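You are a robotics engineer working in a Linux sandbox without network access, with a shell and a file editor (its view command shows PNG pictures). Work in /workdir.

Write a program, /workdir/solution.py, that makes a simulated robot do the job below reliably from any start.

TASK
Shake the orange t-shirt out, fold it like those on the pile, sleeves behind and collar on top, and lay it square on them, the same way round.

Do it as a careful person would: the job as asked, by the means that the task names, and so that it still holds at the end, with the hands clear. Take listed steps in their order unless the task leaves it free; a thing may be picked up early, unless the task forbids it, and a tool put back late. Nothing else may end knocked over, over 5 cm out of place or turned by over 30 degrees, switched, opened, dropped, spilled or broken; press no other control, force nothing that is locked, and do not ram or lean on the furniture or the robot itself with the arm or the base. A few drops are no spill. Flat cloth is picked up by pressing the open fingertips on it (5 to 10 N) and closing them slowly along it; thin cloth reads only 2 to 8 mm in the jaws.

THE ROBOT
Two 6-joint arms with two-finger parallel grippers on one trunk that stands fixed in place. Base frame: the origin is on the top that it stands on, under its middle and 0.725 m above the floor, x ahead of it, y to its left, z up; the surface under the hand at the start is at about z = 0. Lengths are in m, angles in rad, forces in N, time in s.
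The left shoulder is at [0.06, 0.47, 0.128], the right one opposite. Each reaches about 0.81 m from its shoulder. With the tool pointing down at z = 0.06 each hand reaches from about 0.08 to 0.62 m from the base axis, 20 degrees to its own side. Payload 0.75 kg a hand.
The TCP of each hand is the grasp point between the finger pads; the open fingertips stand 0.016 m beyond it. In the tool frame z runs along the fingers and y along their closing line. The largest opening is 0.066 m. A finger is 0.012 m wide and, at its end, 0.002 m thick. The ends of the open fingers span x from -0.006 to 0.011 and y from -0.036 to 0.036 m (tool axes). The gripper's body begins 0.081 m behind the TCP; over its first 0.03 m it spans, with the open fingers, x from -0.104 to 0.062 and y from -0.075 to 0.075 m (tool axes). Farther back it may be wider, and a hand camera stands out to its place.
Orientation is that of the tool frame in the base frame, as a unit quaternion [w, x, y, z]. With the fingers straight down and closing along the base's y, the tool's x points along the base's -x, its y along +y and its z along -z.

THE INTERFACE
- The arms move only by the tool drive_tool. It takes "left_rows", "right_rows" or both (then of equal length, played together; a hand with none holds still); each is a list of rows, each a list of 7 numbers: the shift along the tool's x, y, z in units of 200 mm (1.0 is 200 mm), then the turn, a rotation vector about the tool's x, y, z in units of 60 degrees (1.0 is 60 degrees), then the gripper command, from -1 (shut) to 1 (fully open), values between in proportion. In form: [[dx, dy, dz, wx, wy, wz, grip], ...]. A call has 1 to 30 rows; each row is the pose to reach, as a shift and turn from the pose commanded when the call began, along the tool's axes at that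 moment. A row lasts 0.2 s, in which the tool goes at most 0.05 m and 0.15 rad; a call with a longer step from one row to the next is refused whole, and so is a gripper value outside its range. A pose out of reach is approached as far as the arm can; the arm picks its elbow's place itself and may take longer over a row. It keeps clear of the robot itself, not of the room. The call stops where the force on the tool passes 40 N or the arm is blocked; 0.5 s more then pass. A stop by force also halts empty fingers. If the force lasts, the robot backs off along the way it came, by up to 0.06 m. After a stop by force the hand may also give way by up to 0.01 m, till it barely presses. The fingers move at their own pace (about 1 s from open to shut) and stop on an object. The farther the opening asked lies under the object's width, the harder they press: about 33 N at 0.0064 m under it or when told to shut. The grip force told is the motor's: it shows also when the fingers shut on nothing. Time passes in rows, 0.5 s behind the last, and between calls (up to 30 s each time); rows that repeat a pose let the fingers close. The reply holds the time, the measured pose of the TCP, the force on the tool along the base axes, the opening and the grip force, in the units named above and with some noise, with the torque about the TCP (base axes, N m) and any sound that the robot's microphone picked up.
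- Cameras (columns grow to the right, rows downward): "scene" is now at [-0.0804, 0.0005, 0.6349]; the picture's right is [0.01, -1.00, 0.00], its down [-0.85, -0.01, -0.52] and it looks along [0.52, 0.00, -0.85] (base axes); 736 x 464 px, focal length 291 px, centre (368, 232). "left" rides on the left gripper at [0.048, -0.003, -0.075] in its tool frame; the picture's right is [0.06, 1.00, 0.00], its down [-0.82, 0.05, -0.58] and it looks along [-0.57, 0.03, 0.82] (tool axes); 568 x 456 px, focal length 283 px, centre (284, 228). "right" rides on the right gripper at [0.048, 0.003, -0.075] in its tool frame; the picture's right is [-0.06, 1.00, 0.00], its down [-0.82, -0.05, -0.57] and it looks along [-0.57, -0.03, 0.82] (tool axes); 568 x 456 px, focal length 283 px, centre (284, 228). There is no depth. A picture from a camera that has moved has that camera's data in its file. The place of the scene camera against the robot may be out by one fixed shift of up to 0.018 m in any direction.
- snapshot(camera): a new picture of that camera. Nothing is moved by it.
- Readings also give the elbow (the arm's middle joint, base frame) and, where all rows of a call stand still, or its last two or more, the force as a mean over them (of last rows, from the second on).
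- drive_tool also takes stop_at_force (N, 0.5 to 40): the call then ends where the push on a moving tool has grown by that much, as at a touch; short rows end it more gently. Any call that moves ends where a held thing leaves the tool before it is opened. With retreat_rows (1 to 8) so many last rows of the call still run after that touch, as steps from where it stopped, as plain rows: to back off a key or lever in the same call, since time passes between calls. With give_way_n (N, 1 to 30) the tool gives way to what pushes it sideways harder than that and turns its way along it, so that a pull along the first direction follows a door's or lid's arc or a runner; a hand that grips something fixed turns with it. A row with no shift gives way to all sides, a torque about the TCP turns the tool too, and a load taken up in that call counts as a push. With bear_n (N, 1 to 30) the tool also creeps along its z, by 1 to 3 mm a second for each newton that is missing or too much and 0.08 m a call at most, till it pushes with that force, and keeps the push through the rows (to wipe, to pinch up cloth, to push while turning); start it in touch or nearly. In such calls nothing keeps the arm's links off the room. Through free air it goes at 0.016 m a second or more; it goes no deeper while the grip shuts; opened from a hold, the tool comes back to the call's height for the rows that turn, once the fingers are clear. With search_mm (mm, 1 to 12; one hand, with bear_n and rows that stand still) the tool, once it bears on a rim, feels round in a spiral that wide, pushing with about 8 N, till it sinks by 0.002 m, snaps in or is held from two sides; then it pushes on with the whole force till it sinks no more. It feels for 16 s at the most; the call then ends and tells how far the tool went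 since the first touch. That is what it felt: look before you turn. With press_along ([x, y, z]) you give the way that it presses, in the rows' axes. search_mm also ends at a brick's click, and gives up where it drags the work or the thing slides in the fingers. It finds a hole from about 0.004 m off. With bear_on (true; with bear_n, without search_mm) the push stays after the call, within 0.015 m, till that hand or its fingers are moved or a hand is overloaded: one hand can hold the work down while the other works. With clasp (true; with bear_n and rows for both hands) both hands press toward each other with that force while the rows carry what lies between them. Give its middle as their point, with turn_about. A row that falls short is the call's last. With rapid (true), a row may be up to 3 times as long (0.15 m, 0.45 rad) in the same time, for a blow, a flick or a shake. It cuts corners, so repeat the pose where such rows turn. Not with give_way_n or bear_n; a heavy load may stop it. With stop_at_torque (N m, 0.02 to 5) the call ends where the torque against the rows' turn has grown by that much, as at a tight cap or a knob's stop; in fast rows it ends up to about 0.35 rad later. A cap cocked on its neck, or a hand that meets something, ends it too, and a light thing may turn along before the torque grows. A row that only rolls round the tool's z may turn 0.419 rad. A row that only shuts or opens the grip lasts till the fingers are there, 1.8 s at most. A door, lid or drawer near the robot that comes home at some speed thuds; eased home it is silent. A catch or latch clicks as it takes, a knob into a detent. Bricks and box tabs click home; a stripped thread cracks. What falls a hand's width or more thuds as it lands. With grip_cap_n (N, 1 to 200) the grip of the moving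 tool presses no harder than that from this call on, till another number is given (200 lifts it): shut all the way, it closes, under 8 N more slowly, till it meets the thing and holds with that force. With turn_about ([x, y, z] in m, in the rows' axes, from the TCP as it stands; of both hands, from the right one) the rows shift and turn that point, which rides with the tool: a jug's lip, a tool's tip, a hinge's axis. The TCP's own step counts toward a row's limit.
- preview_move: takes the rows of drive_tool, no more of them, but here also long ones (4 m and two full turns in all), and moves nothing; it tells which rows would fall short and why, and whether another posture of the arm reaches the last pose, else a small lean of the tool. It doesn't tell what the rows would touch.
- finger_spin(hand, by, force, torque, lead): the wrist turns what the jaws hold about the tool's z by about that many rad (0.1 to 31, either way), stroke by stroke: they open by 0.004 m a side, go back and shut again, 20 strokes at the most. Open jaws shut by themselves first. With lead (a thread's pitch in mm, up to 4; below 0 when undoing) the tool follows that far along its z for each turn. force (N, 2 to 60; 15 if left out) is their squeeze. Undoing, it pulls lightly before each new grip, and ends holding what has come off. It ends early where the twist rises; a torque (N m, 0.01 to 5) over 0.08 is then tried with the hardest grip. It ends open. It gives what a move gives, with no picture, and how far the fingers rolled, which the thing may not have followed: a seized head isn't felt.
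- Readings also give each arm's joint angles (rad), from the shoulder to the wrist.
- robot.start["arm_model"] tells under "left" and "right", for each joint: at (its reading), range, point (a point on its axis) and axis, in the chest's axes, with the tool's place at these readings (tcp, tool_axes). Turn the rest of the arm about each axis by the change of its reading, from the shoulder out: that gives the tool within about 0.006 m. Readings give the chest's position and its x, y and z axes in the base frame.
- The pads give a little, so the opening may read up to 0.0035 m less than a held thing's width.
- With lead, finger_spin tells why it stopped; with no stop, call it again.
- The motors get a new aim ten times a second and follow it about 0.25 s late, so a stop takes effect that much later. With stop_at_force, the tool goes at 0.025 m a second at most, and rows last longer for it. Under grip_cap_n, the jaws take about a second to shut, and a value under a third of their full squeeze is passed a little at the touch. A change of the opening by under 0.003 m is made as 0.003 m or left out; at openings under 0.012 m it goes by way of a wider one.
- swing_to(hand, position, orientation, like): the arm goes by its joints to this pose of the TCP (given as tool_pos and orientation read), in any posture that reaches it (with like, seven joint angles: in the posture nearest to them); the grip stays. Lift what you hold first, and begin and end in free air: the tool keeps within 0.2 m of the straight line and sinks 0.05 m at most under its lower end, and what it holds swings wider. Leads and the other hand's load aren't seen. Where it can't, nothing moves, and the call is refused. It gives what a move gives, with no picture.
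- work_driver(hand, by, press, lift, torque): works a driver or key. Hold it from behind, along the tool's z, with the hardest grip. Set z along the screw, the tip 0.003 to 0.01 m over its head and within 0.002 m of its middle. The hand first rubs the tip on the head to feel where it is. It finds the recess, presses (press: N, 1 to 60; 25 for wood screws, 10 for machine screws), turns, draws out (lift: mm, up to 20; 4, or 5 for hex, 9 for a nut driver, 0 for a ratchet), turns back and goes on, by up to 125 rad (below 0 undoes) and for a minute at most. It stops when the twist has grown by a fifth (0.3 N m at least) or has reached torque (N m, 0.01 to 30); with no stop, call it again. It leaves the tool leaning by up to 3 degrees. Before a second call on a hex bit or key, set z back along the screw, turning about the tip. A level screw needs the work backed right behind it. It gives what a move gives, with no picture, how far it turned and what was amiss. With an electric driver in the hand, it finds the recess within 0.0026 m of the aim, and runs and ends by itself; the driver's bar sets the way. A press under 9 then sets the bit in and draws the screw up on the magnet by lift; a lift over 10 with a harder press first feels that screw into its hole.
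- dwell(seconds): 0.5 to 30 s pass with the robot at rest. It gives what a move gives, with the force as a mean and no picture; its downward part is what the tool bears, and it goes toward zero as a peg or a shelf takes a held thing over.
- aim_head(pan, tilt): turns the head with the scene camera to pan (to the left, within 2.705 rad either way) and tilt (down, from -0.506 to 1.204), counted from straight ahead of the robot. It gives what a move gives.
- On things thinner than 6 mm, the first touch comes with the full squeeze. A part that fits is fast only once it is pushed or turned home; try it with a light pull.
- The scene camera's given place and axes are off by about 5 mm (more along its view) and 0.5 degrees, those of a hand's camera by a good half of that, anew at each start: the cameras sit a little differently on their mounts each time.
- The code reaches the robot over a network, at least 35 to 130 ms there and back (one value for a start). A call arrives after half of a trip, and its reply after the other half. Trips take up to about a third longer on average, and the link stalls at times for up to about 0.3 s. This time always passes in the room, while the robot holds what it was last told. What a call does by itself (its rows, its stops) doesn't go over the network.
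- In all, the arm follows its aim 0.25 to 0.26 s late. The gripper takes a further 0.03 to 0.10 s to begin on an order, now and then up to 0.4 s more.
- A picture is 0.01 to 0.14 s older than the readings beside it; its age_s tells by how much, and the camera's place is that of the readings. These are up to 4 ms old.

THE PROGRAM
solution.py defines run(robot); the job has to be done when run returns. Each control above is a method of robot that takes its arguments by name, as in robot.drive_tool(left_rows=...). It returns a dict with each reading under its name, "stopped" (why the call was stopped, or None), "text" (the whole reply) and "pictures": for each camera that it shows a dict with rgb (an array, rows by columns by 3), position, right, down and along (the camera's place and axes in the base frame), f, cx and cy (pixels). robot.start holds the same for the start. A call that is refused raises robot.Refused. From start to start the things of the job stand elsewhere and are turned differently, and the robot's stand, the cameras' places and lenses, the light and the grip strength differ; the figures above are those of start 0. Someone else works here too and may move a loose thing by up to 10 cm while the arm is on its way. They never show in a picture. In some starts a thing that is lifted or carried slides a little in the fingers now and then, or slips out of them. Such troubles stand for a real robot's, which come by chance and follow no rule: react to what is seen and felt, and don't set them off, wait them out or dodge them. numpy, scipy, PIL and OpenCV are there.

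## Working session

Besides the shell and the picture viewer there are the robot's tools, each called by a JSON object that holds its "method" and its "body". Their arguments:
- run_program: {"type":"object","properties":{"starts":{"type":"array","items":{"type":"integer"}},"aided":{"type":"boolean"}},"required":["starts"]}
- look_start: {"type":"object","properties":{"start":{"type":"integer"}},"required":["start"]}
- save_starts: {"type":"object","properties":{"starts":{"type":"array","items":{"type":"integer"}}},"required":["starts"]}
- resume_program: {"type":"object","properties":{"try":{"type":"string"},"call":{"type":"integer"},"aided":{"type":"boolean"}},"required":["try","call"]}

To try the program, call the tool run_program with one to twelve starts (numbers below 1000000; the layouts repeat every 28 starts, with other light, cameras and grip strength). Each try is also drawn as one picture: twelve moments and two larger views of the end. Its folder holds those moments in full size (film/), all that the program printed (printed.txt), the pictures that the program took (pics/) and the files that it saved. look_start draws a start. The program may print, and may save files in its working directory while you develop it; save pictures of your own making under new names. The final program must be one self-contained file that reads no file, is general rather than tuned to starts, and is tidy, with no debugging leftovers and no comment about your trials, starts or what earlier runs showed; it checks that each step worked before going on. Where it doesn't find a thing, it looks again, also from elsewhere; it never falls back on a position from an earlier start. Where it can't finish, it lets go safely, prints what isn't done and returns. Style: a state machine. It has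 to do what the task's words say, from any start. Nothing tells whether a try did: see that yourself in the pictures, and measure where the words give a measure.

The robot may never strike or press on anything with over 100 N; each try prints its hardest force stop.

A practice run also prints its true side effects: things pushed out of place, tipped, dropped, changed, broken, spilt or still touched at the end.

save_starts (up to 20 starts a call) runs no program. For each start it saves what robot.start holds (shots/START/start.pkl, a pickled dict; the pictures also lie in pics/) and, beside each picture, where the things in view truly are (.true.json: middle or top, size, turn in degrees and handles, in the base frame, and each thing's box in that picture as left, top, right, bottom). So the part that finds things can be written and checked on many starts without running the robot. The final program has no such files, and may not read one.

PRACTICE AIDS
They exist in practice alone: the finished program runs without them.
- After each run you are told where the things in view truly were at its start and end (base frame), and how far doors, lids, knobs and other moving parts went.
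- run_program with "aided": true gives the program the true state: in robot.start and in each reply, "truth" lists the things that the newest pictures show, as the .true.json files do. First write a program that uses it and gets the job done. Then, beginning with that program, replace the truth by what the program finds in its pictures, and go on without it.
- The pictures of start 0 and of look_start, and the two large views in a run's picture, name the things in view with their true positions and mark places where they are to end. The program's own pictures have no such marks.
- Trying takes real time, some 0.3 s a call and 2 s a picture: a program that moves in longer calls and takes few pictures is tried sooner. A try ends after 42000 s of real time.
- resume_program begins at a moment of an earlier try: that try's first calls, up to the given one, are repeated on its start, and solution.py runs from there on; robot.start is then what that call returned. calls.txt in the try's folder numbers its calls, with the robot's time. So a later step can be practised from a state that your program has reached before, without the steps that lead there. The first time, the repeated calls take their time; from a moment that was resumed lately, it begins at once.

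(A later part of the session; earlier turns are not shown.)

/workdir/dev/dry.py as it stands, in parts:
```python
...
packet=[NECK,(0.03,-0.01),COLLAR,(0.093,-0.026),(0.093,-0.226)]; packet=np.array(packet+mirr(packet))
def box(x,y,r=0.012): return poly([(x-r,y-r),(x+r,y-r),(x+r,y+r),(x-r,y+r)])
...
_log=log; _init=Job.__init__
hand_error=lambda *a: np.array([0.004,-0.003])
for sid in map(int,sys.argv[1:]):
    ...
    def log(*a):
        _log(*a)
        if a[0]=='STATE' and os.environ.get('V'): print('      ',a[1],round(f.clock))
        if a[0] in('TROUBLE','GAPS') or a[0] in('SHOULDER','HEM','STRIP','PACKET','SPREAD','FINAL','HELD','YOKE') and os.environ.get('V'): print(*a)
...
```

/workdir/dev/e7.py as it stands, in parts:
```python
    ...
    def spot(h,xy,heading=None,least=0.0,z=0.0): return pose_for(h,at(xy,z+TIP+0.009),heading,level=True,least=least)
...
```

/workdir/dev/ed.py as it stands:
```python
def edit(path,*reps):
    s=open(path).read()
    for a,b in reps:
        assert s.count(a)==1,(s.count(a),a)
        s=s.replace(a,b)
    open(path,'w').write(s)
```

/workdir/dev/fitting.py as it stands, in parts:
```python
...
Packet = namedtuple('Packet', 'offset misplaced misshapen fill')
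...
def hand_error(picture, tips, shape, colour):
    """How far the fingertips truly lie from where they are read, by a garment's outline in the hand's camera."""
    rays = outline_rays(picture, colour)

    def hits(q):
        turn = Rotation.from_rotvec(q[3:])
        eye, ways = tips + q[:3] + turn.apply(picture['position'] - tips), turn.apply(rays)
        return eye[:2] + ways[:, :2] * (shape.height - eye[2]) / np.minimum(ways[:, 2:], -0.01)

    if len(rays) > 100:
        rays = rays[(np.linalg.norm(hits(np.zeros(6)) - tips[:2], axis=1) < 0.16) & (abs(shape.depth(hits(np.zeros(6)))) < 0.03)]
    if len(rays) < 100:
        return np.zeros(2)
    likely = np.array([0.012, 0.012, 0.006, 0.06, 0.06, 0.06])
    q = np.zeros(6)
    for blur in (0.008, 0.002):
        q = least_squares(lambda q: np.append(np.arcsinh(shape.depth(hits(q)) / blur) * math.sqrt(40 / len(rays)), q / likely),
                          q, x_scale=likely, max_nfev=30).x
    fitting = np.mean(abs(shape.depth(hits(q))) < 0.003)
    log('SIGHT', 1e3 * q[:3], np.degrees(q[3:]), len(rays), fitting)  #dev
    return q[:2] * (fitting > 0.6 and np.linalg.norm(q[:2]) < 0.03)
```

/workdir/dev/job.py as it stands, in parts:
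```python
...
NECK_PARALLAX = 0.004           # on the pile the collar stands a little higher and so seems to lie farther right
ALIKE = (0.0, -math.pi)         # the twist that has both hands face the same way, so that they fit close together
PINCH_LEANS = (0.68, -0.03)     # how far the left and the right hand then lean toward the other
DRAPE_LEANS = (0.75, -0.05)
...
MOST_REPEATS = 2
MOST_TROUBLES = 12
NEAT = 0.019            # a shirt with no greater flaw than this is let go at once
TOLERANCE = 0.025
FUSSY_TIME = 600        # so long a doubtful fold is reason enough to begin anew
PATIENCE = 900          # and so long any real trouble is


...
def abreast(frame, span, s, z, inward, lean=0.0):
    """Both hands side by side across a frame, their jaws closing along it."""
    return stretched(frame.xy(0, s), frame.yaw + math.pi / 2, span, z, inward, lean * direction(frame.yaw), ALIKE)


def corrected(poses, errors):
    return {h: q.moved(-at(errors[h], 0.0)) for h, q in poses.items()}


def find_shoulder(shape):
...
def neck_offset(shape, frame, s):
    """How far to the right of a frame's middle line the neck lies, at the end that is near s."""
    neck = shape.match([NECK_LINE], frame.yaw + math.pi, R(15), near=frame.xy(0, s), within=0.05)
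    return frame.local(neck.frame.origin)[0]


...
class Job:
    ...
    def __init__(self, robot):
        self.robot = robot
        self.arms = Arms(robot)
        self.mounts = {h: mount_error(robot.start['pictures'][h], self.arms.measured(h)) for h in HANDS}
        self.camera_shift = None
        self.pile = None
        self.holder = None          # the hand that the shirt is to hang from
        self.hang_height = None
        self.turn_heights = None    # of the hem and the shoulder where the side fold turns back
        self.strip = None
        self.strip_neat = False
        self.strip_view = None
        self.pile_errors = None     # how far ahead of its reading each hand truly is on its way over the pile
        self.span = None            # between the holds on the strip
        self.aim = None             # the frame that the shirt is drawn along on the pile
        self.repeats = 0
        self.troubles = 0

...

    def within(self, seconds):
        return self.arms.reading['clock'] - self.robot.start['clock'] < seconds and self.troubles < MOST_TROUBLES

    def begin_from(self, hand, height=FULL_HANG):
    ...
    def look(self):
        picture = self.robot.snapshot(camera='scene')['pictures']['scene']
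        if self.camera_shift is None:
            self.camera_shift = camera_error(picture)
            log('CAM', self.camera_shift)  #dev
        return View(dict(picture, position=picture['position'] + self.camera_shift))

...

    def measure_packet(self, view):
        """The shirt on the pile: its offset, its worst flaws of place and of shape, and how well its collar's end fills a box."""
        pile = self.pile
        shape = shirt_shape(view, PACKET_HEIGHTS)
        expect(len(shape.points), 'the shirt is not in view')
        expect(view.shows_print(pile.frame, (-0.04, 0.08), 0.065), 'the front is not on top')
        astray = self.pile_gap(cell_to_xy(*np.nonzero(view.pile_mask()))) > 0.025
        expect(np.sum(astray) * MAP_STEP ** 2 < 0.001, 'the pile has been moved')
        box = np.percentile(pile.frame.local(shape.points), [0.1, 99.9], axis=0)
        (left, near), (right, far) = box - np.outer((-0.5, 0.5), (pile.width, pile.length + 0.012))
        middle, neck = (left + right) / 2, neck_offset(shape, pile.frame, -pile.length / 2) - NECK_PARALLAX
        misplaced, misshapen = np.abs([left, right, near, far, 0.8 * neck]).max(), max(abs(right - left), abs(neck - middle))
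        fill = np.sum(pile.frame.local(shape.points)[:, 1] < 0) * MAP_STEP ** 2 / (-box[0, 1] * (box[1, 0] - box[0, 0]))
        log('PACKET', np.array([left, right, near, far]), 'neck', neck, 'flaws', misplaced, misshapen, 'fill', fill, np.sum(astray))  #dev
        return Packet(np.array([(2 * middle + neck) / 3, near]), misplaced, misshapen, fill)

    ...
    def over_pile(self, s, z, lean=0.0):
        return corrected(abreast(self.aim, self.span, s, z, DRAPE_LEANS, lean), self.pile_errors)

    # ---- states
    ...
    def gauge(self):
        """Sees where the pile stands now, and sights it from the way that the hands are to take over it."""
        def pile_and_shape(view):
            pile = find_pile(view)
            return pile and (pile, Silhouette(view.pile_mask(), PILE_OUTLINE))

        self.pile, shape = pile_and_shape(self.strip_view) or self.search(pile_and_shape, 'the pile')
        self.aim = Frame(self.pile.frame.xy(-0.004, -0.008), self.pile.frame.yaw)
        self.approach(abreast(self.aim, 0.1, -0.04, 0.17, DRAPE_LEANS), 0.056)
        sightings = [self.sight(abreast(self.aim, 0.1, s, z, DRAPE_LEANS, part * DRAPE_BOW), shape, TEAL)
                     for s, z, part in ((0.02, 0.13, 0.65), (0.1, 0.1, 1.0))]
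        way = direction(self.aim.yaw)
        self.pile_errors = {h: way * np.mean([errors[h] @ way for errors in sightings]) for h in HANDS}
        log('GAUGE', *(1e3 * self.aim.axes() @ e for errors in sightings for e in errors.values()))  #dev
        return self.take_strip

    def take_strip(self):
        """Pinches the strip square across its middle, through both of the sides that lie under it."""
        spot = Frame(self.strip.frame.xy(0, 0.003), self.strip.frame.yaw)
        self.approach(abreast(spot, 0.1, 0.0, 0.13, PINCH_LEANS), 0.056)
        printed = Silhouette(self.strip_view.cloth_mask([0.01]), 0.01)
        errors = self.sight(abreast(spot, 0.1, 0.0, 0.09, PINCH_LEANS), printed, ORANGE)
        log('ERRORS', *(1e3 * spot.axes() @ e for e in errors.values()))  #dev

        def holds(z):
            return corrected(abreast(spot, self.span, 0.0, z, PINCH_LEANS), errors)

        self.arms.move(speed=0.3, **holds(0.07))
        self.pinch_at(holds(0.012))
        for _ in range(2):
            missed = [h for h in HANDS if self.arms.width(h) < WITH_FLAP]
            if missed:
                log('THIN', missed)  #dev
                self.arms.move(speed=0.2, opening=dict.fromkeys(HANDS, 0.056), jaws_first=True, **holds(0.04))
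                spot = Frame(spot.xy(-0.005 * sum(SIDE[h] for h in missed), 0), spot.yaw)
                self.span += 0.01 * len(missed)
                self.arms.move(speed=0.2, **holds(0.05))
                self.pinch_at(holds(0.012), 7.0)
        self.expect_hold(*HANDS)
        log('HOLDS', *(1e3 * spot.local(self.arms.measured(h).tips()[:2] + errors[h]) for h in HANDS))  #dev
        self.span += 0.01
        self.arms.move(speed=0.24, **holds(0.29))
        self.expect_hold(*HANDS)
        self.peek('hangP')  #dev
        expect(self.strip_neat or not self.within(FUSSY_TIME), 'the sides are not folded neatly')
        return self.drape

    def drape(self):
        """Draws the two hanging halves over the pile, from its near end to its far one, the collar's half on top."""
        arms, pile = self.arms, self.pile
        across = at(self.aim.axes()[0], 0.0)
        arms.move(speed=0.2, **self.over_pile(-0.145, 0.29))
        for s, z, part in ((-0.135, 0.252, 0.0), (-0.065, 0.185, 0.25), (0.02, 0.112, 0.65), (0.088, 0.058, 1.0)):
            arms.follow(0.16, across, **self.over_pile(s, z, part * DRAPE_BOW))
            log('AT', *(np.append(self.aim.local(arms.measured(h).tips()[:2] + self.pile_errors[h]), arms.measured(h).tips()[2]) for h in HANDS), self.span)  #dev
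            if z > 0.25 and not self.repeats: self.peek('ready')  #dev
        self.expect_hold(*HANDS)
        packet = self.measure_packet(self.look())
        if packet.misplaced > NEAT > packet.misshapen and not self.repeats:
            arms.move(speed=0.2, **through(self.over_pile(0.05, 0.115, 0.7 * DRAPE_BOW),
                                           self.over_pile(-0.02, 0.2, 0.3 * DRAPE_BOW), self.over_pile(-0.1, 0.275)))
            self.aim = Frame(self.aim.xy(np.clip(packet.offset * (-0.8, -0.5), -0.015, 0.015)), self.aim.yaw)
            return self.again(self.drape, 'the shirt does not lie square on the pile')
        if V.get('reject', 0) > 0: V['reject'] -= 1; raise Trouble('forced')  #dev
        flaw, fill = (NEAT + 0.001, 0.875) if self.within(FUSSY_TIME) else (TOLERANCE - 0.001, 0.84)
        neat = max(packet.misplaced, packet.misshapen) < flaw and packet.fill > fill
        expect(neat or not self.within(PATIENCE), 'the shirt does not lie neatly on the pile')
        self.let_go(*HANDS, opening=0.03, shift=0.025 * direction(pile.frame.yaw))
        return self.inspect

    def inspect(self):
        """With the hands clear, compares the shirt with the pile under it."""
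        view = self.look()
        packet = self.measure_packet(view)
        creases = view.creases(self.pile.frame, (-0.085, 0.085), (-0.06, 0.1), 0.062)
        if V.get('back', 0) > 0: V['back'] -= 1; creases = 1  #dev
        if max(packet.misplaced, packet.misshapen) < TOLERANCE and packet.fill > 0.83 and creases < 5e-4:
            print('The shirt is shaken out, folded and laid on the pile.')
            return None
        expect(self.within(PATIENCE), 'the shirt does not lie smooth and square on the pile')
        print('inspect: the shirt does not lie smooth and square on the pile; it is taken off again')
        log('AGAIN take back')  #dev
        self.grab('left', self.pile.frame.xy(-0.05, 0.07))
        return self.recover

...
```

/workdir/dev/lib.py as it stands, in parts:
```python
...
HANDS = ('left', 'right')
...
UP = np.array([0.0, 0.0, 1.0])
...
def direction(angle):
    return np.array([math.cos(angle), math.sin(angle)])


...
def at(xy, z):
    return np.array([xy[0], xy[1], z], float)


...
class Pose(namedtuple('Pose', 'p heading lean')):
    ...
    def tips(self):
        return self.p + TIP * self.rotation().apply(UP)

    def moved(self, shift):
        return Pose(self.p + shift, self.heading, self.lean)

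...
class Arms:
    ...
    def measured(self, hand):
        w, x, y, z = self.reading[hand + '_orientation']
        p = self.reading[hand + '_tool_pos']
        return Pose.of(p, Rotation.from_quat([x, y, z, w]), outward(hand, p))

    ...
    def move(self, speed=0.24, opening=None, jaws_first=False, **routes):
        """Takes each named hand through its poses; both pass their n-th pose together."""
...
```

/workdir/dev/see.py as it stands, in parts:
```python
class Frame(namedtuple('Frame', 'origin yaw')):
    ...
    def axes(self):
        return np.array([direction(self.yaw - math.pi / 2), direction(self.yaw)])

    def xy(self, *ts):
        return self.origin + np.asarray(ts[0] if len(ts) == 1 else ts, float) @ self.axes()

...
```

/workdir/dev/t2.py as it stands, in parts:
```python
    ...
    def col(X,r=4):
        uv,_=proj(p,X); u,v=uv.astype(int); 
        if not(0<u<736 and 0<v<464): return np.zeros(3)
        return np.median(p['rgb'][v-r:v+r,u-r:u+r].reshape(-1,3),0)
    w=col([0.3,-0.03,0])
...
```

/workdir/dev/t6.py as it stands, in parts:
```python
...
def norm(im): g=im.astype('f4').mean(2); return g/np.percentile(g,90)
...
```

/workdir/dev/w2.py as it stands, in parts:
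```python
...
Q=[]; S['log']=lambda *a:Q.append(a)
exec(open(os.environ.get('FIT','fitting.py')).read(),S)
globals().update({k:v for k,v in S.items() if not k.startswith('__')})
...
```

```bash
cd /workdir/dev; cat > w8.py <<'E'
import sys; sys.argv=['', sys.argv[1]]
from w5 import *
X={k:np.array(v,float) for k,v in X.items()}
K=np.array([D['K'] for D in rows])+[1.5,2,4.5,9,5]; fill=np.array(Y['fill'])/1e3
for name,shift in(('as is',0*X['gdz']),('levelled',1.5*(X['gdz']-1.4)-.5*(X['gRt']-4.8))):
    k=K+np.outer(shift,[1,1,0,0,1.3]); mid=(k[:,0]+k[:,1])/2
    mp=np.abs(k*[1,1,1,1,.8]).max(1); ms=np.maximum(abs(k[:,1]-k[:,0]),abs(k[:,4]-mid))
    print(name,'mean',k.mean(0).round(1),'sd',k.std(0).round(1))
    for lim,f in((14,.88),(16,.88),(18,.87),(20,.86),(22,.85),(24,.84)): print('  ',lim,'shape ok %.2f'%np.mean((ms<lim)&(fill>f)),'all ok %.2f'%np.mean((ms<lim)&(mp<lim)&(fill>f)))
E
python3 w8.py 028,029; grep -h "^HELD\|^STRIP\|^PACKET" ../runs/029_start{12,21,17,3}/log.txt | cut -c1-170
```

```text
as is mean [-4.3  5.2  7.1  1.8  2.1] sd [11.8 10.8  3.6  6.1 17.5]
   14 shape ok 0.50 all ok 0.31
   16 shape ok 0.56 all ok 0.42
   18 shape ok 0.64 all ok 0.58
   20 shape ok 0.69 all ok 0.64
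   22 shape ok 0.75 all ok 0.67
   24 shape ok 0.83 all ok 0.72
levelled mean [-4.3  5.2  7.1  1.8  2. ] sd [ 9.7  8.2  3.6  6.1 14.6]
   14 shape ok 0.47 all ok 0.44
   16 shape ok 0.56 all ok 0.53
   18 shape ok 0.69 all ok 0.61
   20 shape ok 0.69 all ok 0.64
   22 shape ok 0.75 all ok 0.69
   24 shape ok 0.83 all ok 0.81
HELD [0.159 0.158 0.158 0.156 0.157 0.158 0.16  0.162 0.163] [ 0.    -0.007] 2.0 [0.177 0.177]
STRIP [ 0.227 -0.001] 64.992 [0.169 0.172 0.173 0.174 0.173 0.173 0.178 0.18  0.181] 0.428 0.01 neck -0.0 creases 0.08
PACKET [-0.021  0.018  0.004 -0.008] neck -0.004 flaws 0.021 0.039 fill 0.872 0
HELD [0.163 0.161 0.16  0.16  0.16  0.162 0.164 0.162 0.162] [ 0.    -0.002] 1.44 [0.177 0.177]
STRIP [ 0.23  -0.003] 64.114 [0.168 0.171 0.171 0.167 0.167 0.169 0.169 0.169 0.167] 0.431 0.002 neck -0.001 creases 0.0
PACKET [ 0.003 -0.006  0.005 -0.001] neck -0.007 flaws 0.006 0.008 fill 0.93 0
PACKET [ 0.003 -0.002  0.009  0.004] neck -0.001 flaws 0.009 0.005 fill 0.888 0
HELD [0.168 0.166 0.166 0.169 0.167 0.167 0.166 0.165 0.163] [0.002 0.007] 0.24 [0.177 0.177]
STRIP [ 0.223 -0.002] 62.611 [0.176 0.176 0.179 0.177 0.181 0.182 0.181 0.181 0.178] 0.434 0.005 neck -0.007 creases 0.8
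PACKET [-0.027  0.006  0.007 -0.003] neck -0.004 flaws 0.027 0.033 fill 0.896 0
HELD [0.162 0.161 0.163 0.163 0.164 0.163 0.162 0.161 0.159] [-0.001  0.002] 1.64 [0.177 0.177]
STRIP [ 0.225 -0.002] 63.719 [0.163 0.164 0.165 0.163 0.164 0.165 0.164 0.165 0.164] 0.434 0.008 neck -0.005 creases 0.72
PACKET [-0.019 -0.011 -0.001 -0.002] neck -0.027 flaws 0.021 0.012 fill 0.848 0
PACKET [-0.009  0.009 -0.001  0.   ] neck -0.01 flaws 0.009 0.018 fill 0.835 0
HELD [0.16  0.16  0.158 0.157 0.159 0.161 0.163 0.164 0.165] [ 0.003 -0.007] 0.84 [0.177 0.177]
STRIP [ 0.231 -0.002] 61.414 [0.167 0.164 0.163 0.161 0.158 0.16  0.163 0.167 0.17 ] 0.431 0.008 neck -0.003 creases 0.68
PACKET [-0.004  0.001  0.007  0.001] neck 0.0 flaws 0.007 0.006 fill 0.917 0
PACKET [-0.005  0.001  0.007  0.003] neck 0.0 flaws 0.007 0.006 fill 0.912 0
HELD [0.16  0.159 0.158 0.157 0.156 0.156 0.157 0.157 0.158] [-0.006 -0.002] 2.08 [0.177 0.177]
STRIP [0.231 0.003] 64.534 [0.167 0.17  0.171 0.17  0.168 0.167 0.167 0.168 0.167] 0.435 0.004 neck -0.0 creases 0.12
PACKET [ 0.01   0.031 -0.005 -0.019] neck 0.021 flaws 0.031 0.02 fill 0.871 0
HELD [0.164 0.163 0.163 0.162 0.162 0.162 0.162 0.161 0.159] [-0.003  0.004] 1.16 [0.177 0.177]
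STRIP [0.232 0.006] 65.336 [0.168 0.172 0.172 0.172 0.171 0.173 0.173 0.171 0.169] 0.434 0.002 neck -0.008 creases 0.32
PACKET [ 0.002  0.004 -0.004 -0.016] neck -0.001 flaws 0.016 0.004 fill 0.912 0
PACKET [ 0.003  0.008  0.001 -0.002] neck 0.002 flaws 0.008 0.006 fill 0.893 0
HELD [0.166 0.165 0.168 0.167 0.166 0.165 0.166 0.165 0.166] [0.003 0.005] 1.16 [0.177 0.177]
STRIP [0.236 0.   ] 65.043 [0.17  0.17  0.17  0.169 0.17  0.169 0.168 0.169 0.171] 0.431 0.004 neck -0.01 creases 0.44
PACKET [ 0.012  0.014  0.004 -0.015] neck 0.001 flaws 0.015 0.013 fill 0.915 0
PACKET [0.011 0.014 0.006 0.   ] neck 0.006 flaws 0.014 0.007 fill 0.887 0
HELD [0.161 0.16  0.161 0.162 0.163 0.161 0.16  0.16  0.159] [-0.002  0.   ] 0.68 [0.177 0.177]
STRIP [ 0.232 -0.003] 65.374 [0.167 0.167 0.168 0.168 0.169 0.169 0.167 0.167 0.167] 0.435 0.002 neck 0.002 creases 0.32
PACKET [ 0.004  0.017 -0.001 -0.014] neck 0.028 flaws 0.023 0.017 fill 0.875 0
PACKET [-0.018 -0.004 -0.002 -0.014] neck 0.015 flaws 0.018 0.026 fill 0.891 0
HELD [0.165 0.164 0.166 0.167 0.167 0.167 0.165 0.162 0.157] [-0.001  0.007] 1.32 [0.177 0.177]
STRIP [ 0.234 -0.01 ] 65.922 [0.172 0.172 0.172 0.169 0.169 0.169 0.166 0.16  0.156] 0.432 0.009 neck -0.02 creases 1.0
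HELD [0.158 0.158 0.157 0.157 0.156 0.155 0.153 0.151 0.149] [-0.014  0.001] 0.64 [0.177 0.177]
HELD [0.161 0.161 0.16  0.161 0.161 0.16  0.159 0.158 0.157] [-0.005  0.001] 0.56 [0.186 0.176]
STRIP [ 0.235 -0.003] 66.265 [0.165 0.167 0.168 0.167 0.168 0.169 0.169 0.168 0.168] 0.437 0.006 neck -0.008 creases 0.28
PACKET [ 0.006  0.015  0.008 -0.011] neck 0.02 flaws 0.016 0.01 fill 0.914 0
PACKET [0.006 0.015 0.012 0.007] neck 0.025 flaws 0.02 0.014 fill 0.913 0
```

```bash
cd /workdir/dev; python3 - <<'E'
from ed import edit
edit('fitting.py',
("        return np.zeros(2)\n    likely","        return np.zeros(3)\n    likely"),
("return q[:2] * (fitting > 0.6 and np.linalg.norm(q[:2]) < 0.03)","return q[:3] * (fitting > 0.6 and np.linalg.norm(q[:2]) < 0.03)"))
edit('job.py',
("""NEAT = 0.019            # a shirt with no greater flaw than this is let go at once
TOLERANCE = 0.025
FUSSY_TIME = 600        # so long a doubtful fold is reason enough to begin anew
PATIENCE = 900          # and so long any real trouble is
""","""TOLERANCE = 0.025
FUSSY_TIME = 800        # so long a doubtful fold is reason enough to begin anew, though less and less so
PATIENCE = 1200         # and so long any real trouble is
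"""),
("MOST_TROUBLES = 12","MOST_TROUBLES = 15"),
("""ALIKE = (0.0""","""SETTLING = (0.0015, 0.002, 0.0045, 0.009, 0.005)    # how its left, right, near and far edge and its neck move when it is let go
ALIKE = (0.0"""),
("""def corrected(poses, errors):
    return {h: q.moved(-at(errors[h], 0.0)) for h, q in poses.items()}
""","""def corrected(poses, errors):
    \"\"\"The poses to ask for; their heights stay, for a pinch finds the table by touch.\"\"\"
    return {h: q.moved(-at(errors[h], 0.0)) for h, q in poses.items()}
"""),
("""        self.pile_errors = None     # how far ahead of its reading each hand truly is on its way over the pile
""","""        self.pile_errors = None     # how far from its reading each hand truly is on its way over the pile
"""),
("""    def within(self, seconds):
        return self.arms.reading['clock'] - self.robot.start['clock'] < seconds and self.troubles < MOST_TROUBLES
""","""    def elapsed(self):
        return self.arms.reading['clock'] - self.robot.start['clock']

    def within(self, seconds):
        return self.elapsed() < seconds and self.troubles < MOST_TROUBLES
"""),
("""    def measure_packet(self, view):
        \"\"\"The shirt on the pile: its offset, its worst flaws of place and of shape, and how well its collar's end fills a box.\"\"\"
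""","""    def measure_packet(self, view, settling=0.0):
        \"\"\"The shirt on the pile: its offset, its worst flaws of place and of shape, and how well its collar's end fills a box.\"\"\"
"""),
("""        (left, near), (right, far) = box - np.outer((-0.5, 0.5), (pile.width, pile.length + 0.012))
        middle, neck = (left + right) / 2, neck_offset(shape, pile.frame, -pile.length / 2) - NECK_PARALLAX
""","""        edges = (box - np.outer((-0.5, 0.5), (pile.width, pile.length + 0.012))).T
        left, right, near, far, neck = np.append(edges, neck_offset(shape, pile.frame, -pile.length / 2) - NECK_PARALLAX) + settling
        middle = (left + right) / 2
"""),
("return Packet(np.array([(2 * middle + neck) / 3, near]), misplaced, misshapen, fill)","return Packet(np.array([(2 * middle + neck) / 3, (near + far) / 2]), misplaced, misshapen, fill)"),
("""        return corrected(abreast(self.aim, self.span, s, z, DRAPE_LEANS, lean), self.pile_errors)
""","""        return {h: q.moved(-self.pile_errors[h]) for h, q in abreast(self.aim, self.span, s, z, DRAPE_LEANS, lean).items()}
"""),
("self.pile.frame.xy(-0.004, -0.008)","self.pile.frame.xy(-0.003, -0.009)"),
("""        way = direction(self.aim.yaw)
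        self.pile_errors = {h: way * np.mean([errors[h] @ way for errors in sightings]) for h in HANDS}
        log('GAUGE', *(1e3 * self.aim.axes() @ e for errors in sightings for e in errors.values()))  #dev
""","""        errors = np.mean([[sighting[h] for h in HANDS] for sighting in sightings], axis=0)
        self.pile_errors = dict(zip(HANDS, errors - errors[:, 2].mean() * UP))
        log('GAUGE', *(1e3 * np.append(self.aim.axes() @ e[:2], e[2]) for e in self.pile_errors.values()))  #dev
"""),
("log('ERRORS', *(1e3 * spot.axes() @ e for","log('ERRORS', *(1e3 * spot.axes() @ e[:2] for"),
("self.arms.measured(h).tips()[:2] + errors[h])","self.arms.measured(h).tips() + errors[h])"),
("arms.measured(h).tips()[:2] + self.pile_errors[h]), arms.measured(h).tips()[2])","arms.measured(h).tips() + self.pile_errors[h]), arms.measured(h).tips()[2] + self.pile_errors[h][2])"),
("""        self.span += 0.01
        self.arms.move(speed=0.24, **holds(0.29))
""","""        self.span += 0.01
        self.arms.move(speed=0.24, **holds(0.29))
        self.span += 0.006
"""),
("""        packet = self.measure_packet(self.look())
        if packet.misplaced > NEAT > packet.misshapen and not self.repeats:
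""","""        packet = self.measure_packet(self.look(), SETTLING)
        most_flaw, least_fill = (np.interp(self.elapsed(), (0, FUSSY_TIME), ends) for ends in ((0.0145, 0.024), (0.885, 0.84)))
        if packet.misplaced > most_flaw > packet.misshapen and not self.repeats:
"""),
("packet.offset * (-0.8, -0.5)","packet.offset * (-0.75, -0.6)"),
("""        flaw, fill = (NEAT + 0.001, 0.875) if self.within(FUSSY_TIME) else (TOLERANCE - 0.001, 0.84)
        neat = max(packet.misplaced, packet.misshapen) < flaw and packet.fill > fill
""","""        neat = max(packet.misplaced, packet.misshapen) < most_flaw and packet.fill > least_fill
"""),
("and creases < 5e-4:","and creases < 8e-4:"))
edit('dry.py',("np.array([0.004,-0.003])","np.array([0.004,-0.003,0.002])"))
E
sed -n '/def take_strip/,/def recover/p' job.py | grep -v '#dev$'
```

```text
    def take_strip(self):
        """Pinches the strip square across its middle, through both of the sides that lie under it."""
        spot = Frame(self.strip.frame.xy(0, 0.003), self.strip.frame.yaw)
        self.approach(abreast(spot, 0.1, 0.0, 0.13, PINCH_LEANS), 0.056)
        printed = Silhouette(self.strip_view.cloth_mask([0.01]), 0.01)
        errors = self.sight(abreast(spot, 0.1, 0.0, 0.09, PINCH_LEANS), printed, ORANGE)

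        def holds(z):
            return corrected(abreast(spot, self.span, 0.0, z, PINCH_LEANS), errors)

        self.arms.move(speed=0.3, **holds(0.07))
        self.pinch_at(holds(0.012))
        for _ in range(2):
            missed = [h for h in HANDS if self.arms.width(h) < WITH_FLAP]
            if missed:
                self.arms.move(speed=0.2, opening=dict.fromkeys(HANDS, 0.056), jaws_first=True, **holds(0.04))
                spot = Frame(spot.xy(-0.005 * sum(SIDE[h] for h in missed), 0), spot.yaw)
                self.span += 0.01 * len(missed)
                self.arms.move(speed=0.2, **holds(0.05))
                self.pinch_at(holds(0.012), 7.0)
        self.expect_hold(*HANDS)
        self.span += 0.01
        self.arms.move(speed=0.24, **holds(0.29))
        self.span += 0.006
        self.expect_hold(*HANDS)
        expect(self.strip_neat or not self.within(FUSSY_TIME), 'the sides are not folded neatly')
        return self.drape

    def drape(self):
        """Draws the two hanging halves over the pile, from its near end to its far one, the collar's half on top."""
        arms, pile = self.arms, self.pile
        across = at(self.aim.axes()[0], 0.0)
        arms.move(speed=0.2, **self.over_pile(-0.145, 0.29))
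        for s, z, part in ((-0.135, 0.252, 0.0), (-0.065, 0.185, 0.25), (0.02, 0.112, 0.65), (0.088, 0.058, 1.0)):
            arms.follow(0.16, across, **self.over_pile(s, z, part * DRAPE_BOW))
        self.expect_hold(*HANDS)
        packet = self.measure_packet(self.look(), SETTLING)
        most_flaw, least_fill = (np.interp(self.elapsed(), (0, FUSSY_TIME), ends) for ends in ((0.0145, 0.024), (0.885, 0.84)))
        if packet.misplaced > most_flaw > packet.misshapen and not self.repeats:
            arms.move(speed=0.2, **through(self.over_pile(0.05, 0.115, 0.7 * DRAPE_BOW),
                                           self.over_pile(-0.02, 0.2, 0.3 * DRAPE_BOW), self.over_pile(-0.1, 0.275)))
            self.aim = Frame(self.aim.xy(np.clip(packet.offset * (-0.75, -0.6), -0.015, 0.015)), self.aim.yaw)
            return self.again(self.drape, 'the shirt does not lie square on the pile')
        neat = max(packet.misplaced, packet.misshapen) < most_flaw and packet.fill > least_fill
        expect(neat or not self.within(PATIENCE), 'the shirt does not lie neatly on the pile')
        self.let_go(*HANDS, opening=0.03, shift=0.025 * direction(pile.frame.yaw))
        return self.inspect

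    def inspect(self):
        """With the hands clear, compares the shirt with the pile under it."""
        view = self.look()
        packet = self.measure_packet(view)
        creases = view.creases(self.pile.frame, (-0.085, 0.085), (-0.06, 0.1), 0.062)
        if max(packet.misplaced, packet.misshapen) < TOLERANCE and packet.fill > 0.83 and creases < 8e-4:
            print('The shirt is shaken out, folded and laid on the pile.')
            return None
        expect(self.within(PATIENCE), 'the shirt does not lie smooth and square on the pile')
        print('inspect: the shirt does not lie smooth and square on the pile; it is taken off again')
        self.grab('left', self.pile.frame.xy(-0.05, 0.07))
        return self.recover

    def recover(self):
```

```bash
cd /workdir; ls; ls dev | head -150; wc -l dev/head.py dev/lib.py dev/see.py dev/fitting.py dev/job.py; cat dev/final.sh dev/build.sh; cat dev/variants.py
```

```text
dev
pics
runs
shots
solution.py
start0
base0.py
build.sh
cal.py
carve.py
cs
cs2.py
cs3.py
div.py
dry.py
e1.py
e2.py
e3.py
e4.py
e5.py
e6.py
e7.py
ed.py
endm.py
fake.py
final.sh
fitting.py
fitting_013.py
fitting_018.py
fitting_019.py
fitting_020.py
fitting_021.py
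fitting_023.py
fitting_027.py
fitting_028.py
fitting_029.py
fitting_kd.py
fr.py
hang.py
harness.py
head.py
ids.py
job.py
job_015.py
job_016.py
job_017.py
job_018.py
job_019.py
job_020.py
job_021.py
job_023.py
job_028.py
job_029.py
judge.py
kin.py
lag.py
lib.py
lib_013.py
lib_015.py
lib_016.py
lib_018.py
lib_019.py
lib_020.py
lib_021.py
lib_023.py
lib_028.py
lib_029.py
log.txt
m1.py
m2.py
m3.py
m4.py
m5.py
m6.py
mont.py
o.png
o1.png
o2.png
ov.py
pw.py
rel.py
replay.py
see.py
see_018.py
see_019.py
see_020.py
see_021.py
see_023.py
see_028.py
see_029.py
sh.py
sheet.py
sheet0.png
sheet1.png
sho.py
solution_023.py
sp1.py
sp2.py
syn.py
t1.py
t10.py
t11.py
t12.py
t13.py
t14.py
t15.py
t2.py
t3.py
t4.py
t5.py
t6.py
t7.py
t8.py
t9.py
tags.py
tg.py
util.py
variants.py
w1.py
w2.py
w3.py
w4.py
w5.py
w6.py
w7.py
w8.py
x1.py
x2.py
x3.py
xb.sh
xdry.py
xs.py
y1.py
y2.py
yk.pkl
yk.py
yk2.py
yk3.py
z1.py
z10.py
z2.py
z3.py
z4.py
z5.py
z6.py
z7.py
z8.py
z9.py
    7 dev/head.py
  348 dev/lib.py
   85 dev/see.py
  115 dev/fitting.py
  549 dev/job.py
 1104 total
cd /workdir/dev; cat head.py lib.py see.py fitting.py job.py | grep -v '#dev$' | python3 -c "
import sys,re; s=sys.stdin.read(); s=re.sub(r'\n{4,}','\n\n\n',s); open('../solution.py','w').write(s)"
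cd /workdir/dev; cat lib.py see.py fitting.py harness.py ids.py variants.py job.py > ../solution.py

def variant(s):
    return {24: dict(mirror=1), 25: dict(mirror=1), 3: dict(mirror=1), 8: dict(mirror=1), 26: dict(mirror=1), 17: dict(back=1), 27: dict(reject=1)}.get(s, {})
```

```bash
cd /workdir/dev; cat head.py lib.py
```

```text
"""Shakes a t-shirt out, folds it and lays it on a pile of folded ones.

Hanging the shirt from one hand after the other finds its tips. From them the hands work their way to two
holds on the line of the first side fold, at the hem and at the shoulder. Laying the shirt there and back
from these holds folds both sides and sleeves under. The strip is then pinched at its middle, so that it
hangs folded in half, and is drawn over the pile. Lengths are in m, angles in rad.
"""
import math
from collections import namedtuple

import cv2
import numpy as np
from scipy.ndimage import binary_fill_holes, map_coordinates
from scipy.optimize import least_squares
from scipy.spatial.transform import Rotation

HANDS = ('left', 'right')
OTHER = {'left': 'right', 'right': 'left'}
SIDE = {'left': 1.0, 'right': -1.0}
SHOULDER = {'left': np.array([0.06, 0.47, 0.128]), 'right': np.array([0.06, -0.47, 0.128])}
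WRIST_TO_TCP = 0.2
WRIST_REACH = 0.58
TIP = 0.016
FULL_OPENING = 0.066
PRESS_CREEP = 0.0025    # a soft arm stretches by this much when it presses down
DOWN = Rotation.from_matrix(np.diag([-1.0, 1.0, -1.0]))
UP = np.array([0.0, 0.0, 1.0])


class Trouble(Exception):
    """A step did not work; the state machine lets go and looks again."""


def unit(v):
    return np.asarray(v, float) / max(np.linalg.norm(v), 1e-9)


def direction(angle):
    return np.array([math.cos(angle), math.sin(angle)])


def bearing(v):
    return math.atan2(v[1], v[0])


def wrap(angle, period=2 * math.pi):
    return (angle + period / 2) % period - period / 2


def at(xy, z):
    return np.array([xy[0], xy[1], z], float)


# ---------------------------------------------------------------- arms

class Pose(namedtuple('Pose', 'p heading lean')):
    """TCP place, heading of the hand (across its closing line) and lean of the fingers."""

    def rotation(self):
        return (Rotation.from_rotvec([self.lean[1], -self.lean[0], 0.0])
                * Rotation.from_euler('z', self.heading) * DOWN)

    def wrist(self):
        return self.p - WRIST_TO_TCP * self.rotation().apply(UP)

    def tips(self):
        return self.p + TIP * self.rotation().apply(UP)

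    def moved(self, shift):
        return Pose(self.p + shift, self.heading, self.lean)

    def blend(self, other, t):
        return Pose(*(a + t * (b - a) for a, b in zip(self, other)))

    @staticmethod
    def of(p, rotation, near):
        z = rotation.apply(UP)
        lean = unit(z[:2]) * math.acos(np.clip(-z[2], -1, 1))
        twist = Rotation.from_rotvec([lean[1], -lean[0], 0.0]).inv() * rotation * DOWN.inv()
        return Pose(np.array(p, float), near + wrap(twist.as_rotvec()[2] - near), lean)


def outward(hand, p):
    return bearing(np.asarray(p)[:2] - SHOULDER[hand][:2])


def nearest_heading(hand, p, line):
    """The heading along a line that asks the least turn of the wrist."""
    return outward(hand, p) + wrap(line - outward(hand, p), math.pi)


def pose_for(hand, p, heading=None, level=False, least=0.0, lean=(0.0, 0.0)):
    """The most upright pose that reaches p; with level, both fingertips are equally high."""
    p = np.asarray(p, float)
    radial = outward(hand, p)
    heading = radial if heading is None else heading
    way = direction(nearest_heading(hand, p, heading) if level else radial)
    leans = lean + np.arange(least, 1.6, 0.02)[:, None] * way
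    angles = np.linalg.norm(leans, axis=1, keepdims=True)
    wrists = p - WRIST_TO_TCP * np.hstack([leans * np.sinc(angles / math.pi), -np.cos(angles)])
    spans = np.linalg.norm(wrists - SHOULDER[hand], axis=1)
    return Pose(p, heading, leans[np.argmax(spans <= max(WRIST_REACH, spans.min()))])


def tips_at(hand, point, heading, lean):
    """The pose that puts the fingertips at a point."""
    pose = pose_for(hand, point + TIP * UP, heading, lean=lean)
    return pose_for(hand, point - TIP * pose.rotation().apply(UP), heading, lean=lean)


def stretched(middle, line, span, z, inward=0.3, lean=(0.0, 0.0), twist=(0.0, 0.0), rise=0.0):
    """Both hands facing each other on a line; its bearing and its rise run from the right hand to the left."""
    way = direction(line)
    headings = np.add((line - math.pi, line), twist)
    return {h: tips_at(h, at(middle, z) + SIDE[h] / 2 * at(span * way, rise), heading, tilt - SIDE[h] * bow * way)
            for h, heading, bow, tilt in zip(HANDS, headings, np.broadcast_to(inward, 2), np.broadcast_to(lean, (2, 2)))}


def through(*steps):
    return {h: [step[h] for step in steps] for h in steps[0]}


# Balls (x, y, z, radius) in the tool frame that together enclose a hand.
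HAND_BALLS = np.array([(0, 0, -0.005, 0.02), (0, 0, -0.045, 0.035), (0, 0.043, -0.1, 0.034), (0, -0.043, -0.1, 0.034),
                       (-0.078, 0, -0.12, 0.034), (0.045, 0, -0.08, 0.02), (0, 0, -0.15, 0.04), (0, 0, -0.2, 0.04)])
LINK = 0.303
POST_RADIUS = 0.025


def hull(hand, pose):
    """The centres and radii of balls that enclose a hand and its forearm."""
    reach = pose.wrist() - SHOULDER[hand]
    rise = unit(np.cross(np.cross(reach, UP), reach)) * math.sqrt(max(LINK ** 2 - reach @ reach / 4, 0.0))
    forearm = np.linspace(SHOULDER[hand] + reach / 2 + rise, pose.wrist(), 6)
    centres = np.vstack([pose.p + pose.rotation().apply(HAND_BALLS[:, :3]), forearm])
    return centres, np.append(HAND_BALLS[:, 3], np.full(len(forearm), 0.04))


def clearance(poses):
    """The least gap between the two arms, and between either and the camera's post."""
    (a, ra), (b, rb) = (hull(h, poses[h]) for h in HANDS)
    between = np.linalg.norm(a[:, None] - b, axis=2) - ra[:, None] - rb
    post = np.linalg.norm(np.vstack([a, b])[:, :2], axis=1) - np.append(ra, rb) - POST_RADIUS
    return min(between.min(), post.min())


def grip_value(opening):
    return float(np.clip(2 * opening / FULL_OPENING - 1, -1, 1))


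class Arms:
    """Moves the hands through absolute poses by keeping track of the commanded ones."""

    def __init__(self, robot):
        self.robot = robot
        self.reading = dict(robot.start)
        self.pose = {h: self.measured(h) for h in HANDS}
        self.opening = {h: FULL_OPENING if self.width(h) > 0.03 else 0.0 for h in HANDS}

    def measured(self, hand):
        w, x, y, z = self.reading[hand + '_orientation']
        p = self.reading[hand + '_tool_pos']
        return Pose.of(p, Rotation.from_quat([x, y, z, w]), outward(hand, p))

    def width(self, hand):
        return self.reading[hand + '_width']

    def holds(self, hand):
        return self.opening[hand] == 0 and 0.001 <= self.width(hand) < 0.03

    def span(self):
        """The distance between the fingertips of the two hands."""
        return np.linalg.norm(self.pose['left'].tips() - self.pose['right'].tips())

    def raised(self, hand, by, shift=(0.0, 0.0)):
        pose = self.pose[hand]
        return pose_for(hand, pose.p + at(shift, by), pose.heading, lean=pose.lean)

    def call(self, rows, **options):
        """One drive_tool call; rows maps a hand to its (pose, opening) list."""
        arguments = {}
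        for hand, path in rows.items():
            origin, back = self.pose[hand].p, self.pose[hand].rotation().inv()
            arguments[hand + '_rows'] = [
                [*map(float, back.apply(q.p - origin) / 0.2),
                 *map(float, (back * q.rotation()).as_rotvec() / (math.pi / 3)), grip_value(opening)]
                for q, opening in path]
        reply = self.robot.drive_tool(**arguments, **options)
        self.reading.update(reply)
        for hand, path in rows.items():
            self.pose[hand], self.opening[hand] = path[-1]
            now = self.measured(hand)
            if reply['stopped']:
                self.pose[hand] = now
            elif 'bear_n' in options:
                self.pose[hand] = Pose(now.p - 0.004 * UP, *self.pose[hand][1:])
            elif np.linalg.norm(now.p - self.pose[hand].p) > 0.025:
                self.pose[hand] = now
        return reply['stopped']

    def move(self, speed=0.24, opening=None, jaws_first=False, **routes):
        """Takes each named hand through its poses; both pass their n-th pose together."""
        routes = {h: list(r) if isinstance(r, list) else [r] for h, r in routes.items()}
        count = max(map(len, routes.values()))
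        routes = {h: r + r[-1:] * (count - len(r)) for h, r in routes.items()}
        opening = {h: (opening or {}).get(h, self.opening[h]) for h in routes}
        step = 0.2 * speed
        turn = min(0.42, max(0.14, 3.3 * step))
        rapid = step > 0.049
        if not rapid:
            turn = 0.14
        rows, last = {h: [(self.pose[h], opening[h])] * jaws_first for h in routes}, dict(self.pose)
        for k in range(count):
            n = max(max(np.linalg.norm(r[k].p - last[h].p) / step,
                        (abs(r[k].heading - last[h].heading) + np.linalg.norm(r[k].lean - last[h].lean)) / turn)
                    for h, r in routes.items())
            n = max(1, math.ceil(n))
            for h, r in routes.items():
                rows[h] += [(last[h].blend(r[k], (i + 1) / n), opening[h]) for i in range(n)]
                last[h] = r[k]
        total = len(next(iter(rows.values())))
        gaps = [clearance({**self.pose, **{h: r[i][0] for h, r in rows.items()}}) for i in range(total)]
        if min(gaps) < min(0.004, clearance(self.pose) - 0.002):
            log('GAPS', np.array(gaps))  #dev
            raise Trouble('no room for the hand')
        for i in range(0, total, 30):
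            stop = self.call({h: r[i:i + 30] for h, r in rows.items()}, **({'rapid': True} if rapid else {}))
            if stop:
                raise Trouble(stop)

    def follow(self, speed, slack, **poses):
        """Moves on to these poses, aiming beyond them by what the soft joints trail, except along slack."""
        lags = {h: self.pose[h].p - self.measured(h).p for h in poses}
        common = np.mean(list(lags.values()), axis=0)
        self.move(speed, **{h: q.moved(0.85 * (lags[h] - (lags[h] - common) @ slack * slack)) for h, q in poses.items()})

    def set_jaws(self, opening, *hands):
        for _ in range(3):
            if not self.call({h: [(self.pose[h], opening)] for h in hands}):
                break

    def shake(self, hands, stroke, times):
        rows = {}
        for h in hands:
            rest = self.pose[h]
            rows[h] = [(q, 0.0) for q in [rest.moved(stroke), rest] * times + [rest]]
        stop = self.call(rows, rapid=True)
        if stop:
            raise Trouble(stop)

    def pinch(self, hands, force=6.0):
        """Presses the open fingertips on the cloth under them and closes them slowly."""
        opening = self.opening[hands[0]]
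        down = unit(sum(self.pose[h].rotation().inv().apply(-UP) for h in hands)).tolist()
        openings = [opening] * 4 + list(np.linspace(opening, 0, 5))
        aims = {}
        for hand in hands:
            pose = self.pose[hand]
            lag = (pose.p - self.measured(hand).p)[:2]
            aims[hand] = pose.moved(at(lag - PRESS_CREEP * direction(outward(hand, pose.p)), 0.0))
        if self.call({h: [(aims[h], k) for k in openings] for h in hands}, bear_n=force, press_along=down):
            self.set_jaws(0.0, *hands)


# ---------------------------------------------------------------- pictures

MAP_STEP = 0.002
MAP_X = (-0.25, 0.8)
MAP_Y = (-0.6, 0.6)
PILE_HEIGHT = 0.042
PILE_OUTLINE = 0.038    # the height of its top shirt's outline


def project(picture, points):
    d = np.asarray(points, float) - picture['position']
    depth = np.maximum(d @ picture['along'], 1e-6)
    return np.stack([picture['cx'] - 0.5 + picture['f'] * (d @ picture['right']) / depth,
                     picture['cy'] - 0.5 + picture['f'] * (d @ picture['down']) / depth], -1)


def sample(image, picture, points):
    uv = np.clip(project(picture, points), -1e4, 1e4).astype(np.float32)
    return cv2.remap(image, uv[..., 0], uv[..., 1], cv2.INTER_LINEAR)


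def map_points(z):
    xs, ys = np.arange(*MAP_X, MAP_STEP), np.arange(*MAP_Y, MAP_STEP)
    return np.stack(np.broadcast_arrays(xs[:, None], ys[None, :], z), -1)


def cell_to_xy(rows, columns):
    return np.stack([MAP_X[0] + MAP_STEP * np.asarray(rows), MAP_Y[0] + MAP_STEP * np.asarray(columns)], -1)


class View:
    """A picture with its colours balanced on the table top."""

    def __init__(self, picture):
        self.picture = picture
        rgb = picture['rgb'].astype(np.float32)
        near = sample(rgb, picture, map_points(0.0)[150:330:4, 170:430:4]).reshape(-1, 3)
        grey = near[(near.max(1) < 1.45 * near.min(1))]
        grey = grey[grey.sum(1) > np.median(grey.sum(1))] if len(grey) > 20 else np.full((1, 3), 140.0)
        self.rgb = rgb / np.median(grey, 0).astype(np.float32)
        r, g, b = cv2.split(cv2.GaussianBlur(self.rgb, (0, 0), 0.6))
        self.orange = (r - g) / (r + g + b + 0.12)
        self.teal = (g - r) / (r + g + b + 0.12)
        self.yellow = (g - b) / (r + g + b + 0.12)
        self.shade = np.log(r + 0.01)

    def patch(self, image, frame, across, along, z):
        """One of this view's images on a level rectangle of a frame."""
        ts = np.stack(np.meshgrid(np.arange(*across, MAP_STEP), np.arange(*along, MAP_STEP)), -1)
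        return sample(image, self.picture, np.dstack([frame.xy(ts), np.full(ts.shape[:2], z)]))

    def shows_print(self, frame, along, z):
        """Whether the print of the shirt's front shows near the middle line of a frame."""
        yellow, orange = (self.patch(image, frame, (-0.05, 0.05), along, z) for image in (self.yellow, self.orange))
        return np.sum((yellow > 0.15) & (orange < 0.15) & (orange > -0.03)) * MAP_STEP ** 2 > 1.5e-4

    def creases(self, frame, across, along, z):
        """The area of the sharp dark lines in the cloth on a rectangle."""
        shade, orange = (self.patch(image, frame, across, along, z) for image in (self.shade, self.orange))
        cloth = cv2.erode((orange > 0.8 * np.median(orange)).astype(np.uint8), np.ones((7, 7), np.uint8))
        shade = np.where(cloth, shade, np.median(shade))
        dark = cv2.GaussianBlur(shade, (0, 0), 6) - cv2.GaussianBlur(shade, (0, 0), 1.2) > 0.12
        return np.sum(dark * cloth) * MAP_STEP ** 2

    def cloth_mask(self, heights):
        """The cells of the map that look orange at each of these heights."""
        mask = np.all([sample(self.orange, self.picture, map_points(z)) > 0.11 for z in heights], axis=0)
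        mask = cv2.morphologyEx(mask.astype(np.uint8), cv2.MORPH_OPEN, np.ones((2, 2), np.uint8))
        _, labels, stats, _ = cv2.connectedComponentsWithStats(mask)
        keep = stats[:, cv2.CC_STAT_AREA] > 120
        keep[0] = False
        return keep[labels].astype(np.uint8)

    def pile_mask(self):
        """The cells of the map that show the top shirt of the pile."""
        mask = (sample(self.teal, self.picture, map_points(PILE_OUTLINE)) > 0.09).astype(np.uint8)
        return cv2.morphologyEx(mask, cv2.MORPH_OPEN, np.ones((5, 5), np.uint8))

    def cloth_points(self, z=0.004):
        return cell_to_xy(*np.nonzero(self.cloth_mask([z])))

    def hanging_length(self, p):
        """How far the cloth hangs below the point p; 0 if nothing hangs there."""
        zs = np.arange(min(p[2] - 0.06, 0.42), -0.02, -0.005)
        across = np.arange(-0.08, 0.08, 0.004)
        sheet = np.stack(np.broadcast_arrays(p[0], p[1] + across[None, :], zs[:, None]), -1)
        filled = (sample(self.orange, self.picture, sheet) > 0.11).any(1)
        if not filled[:8].any():
            return 0.0
        gaps = np.nonzero(~filled & (np.arange(len(zs)) > np.argmax(filled)))[0]
        return p[2] - (zs[gaps[0]] if len(gaps) else 0.0)
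```

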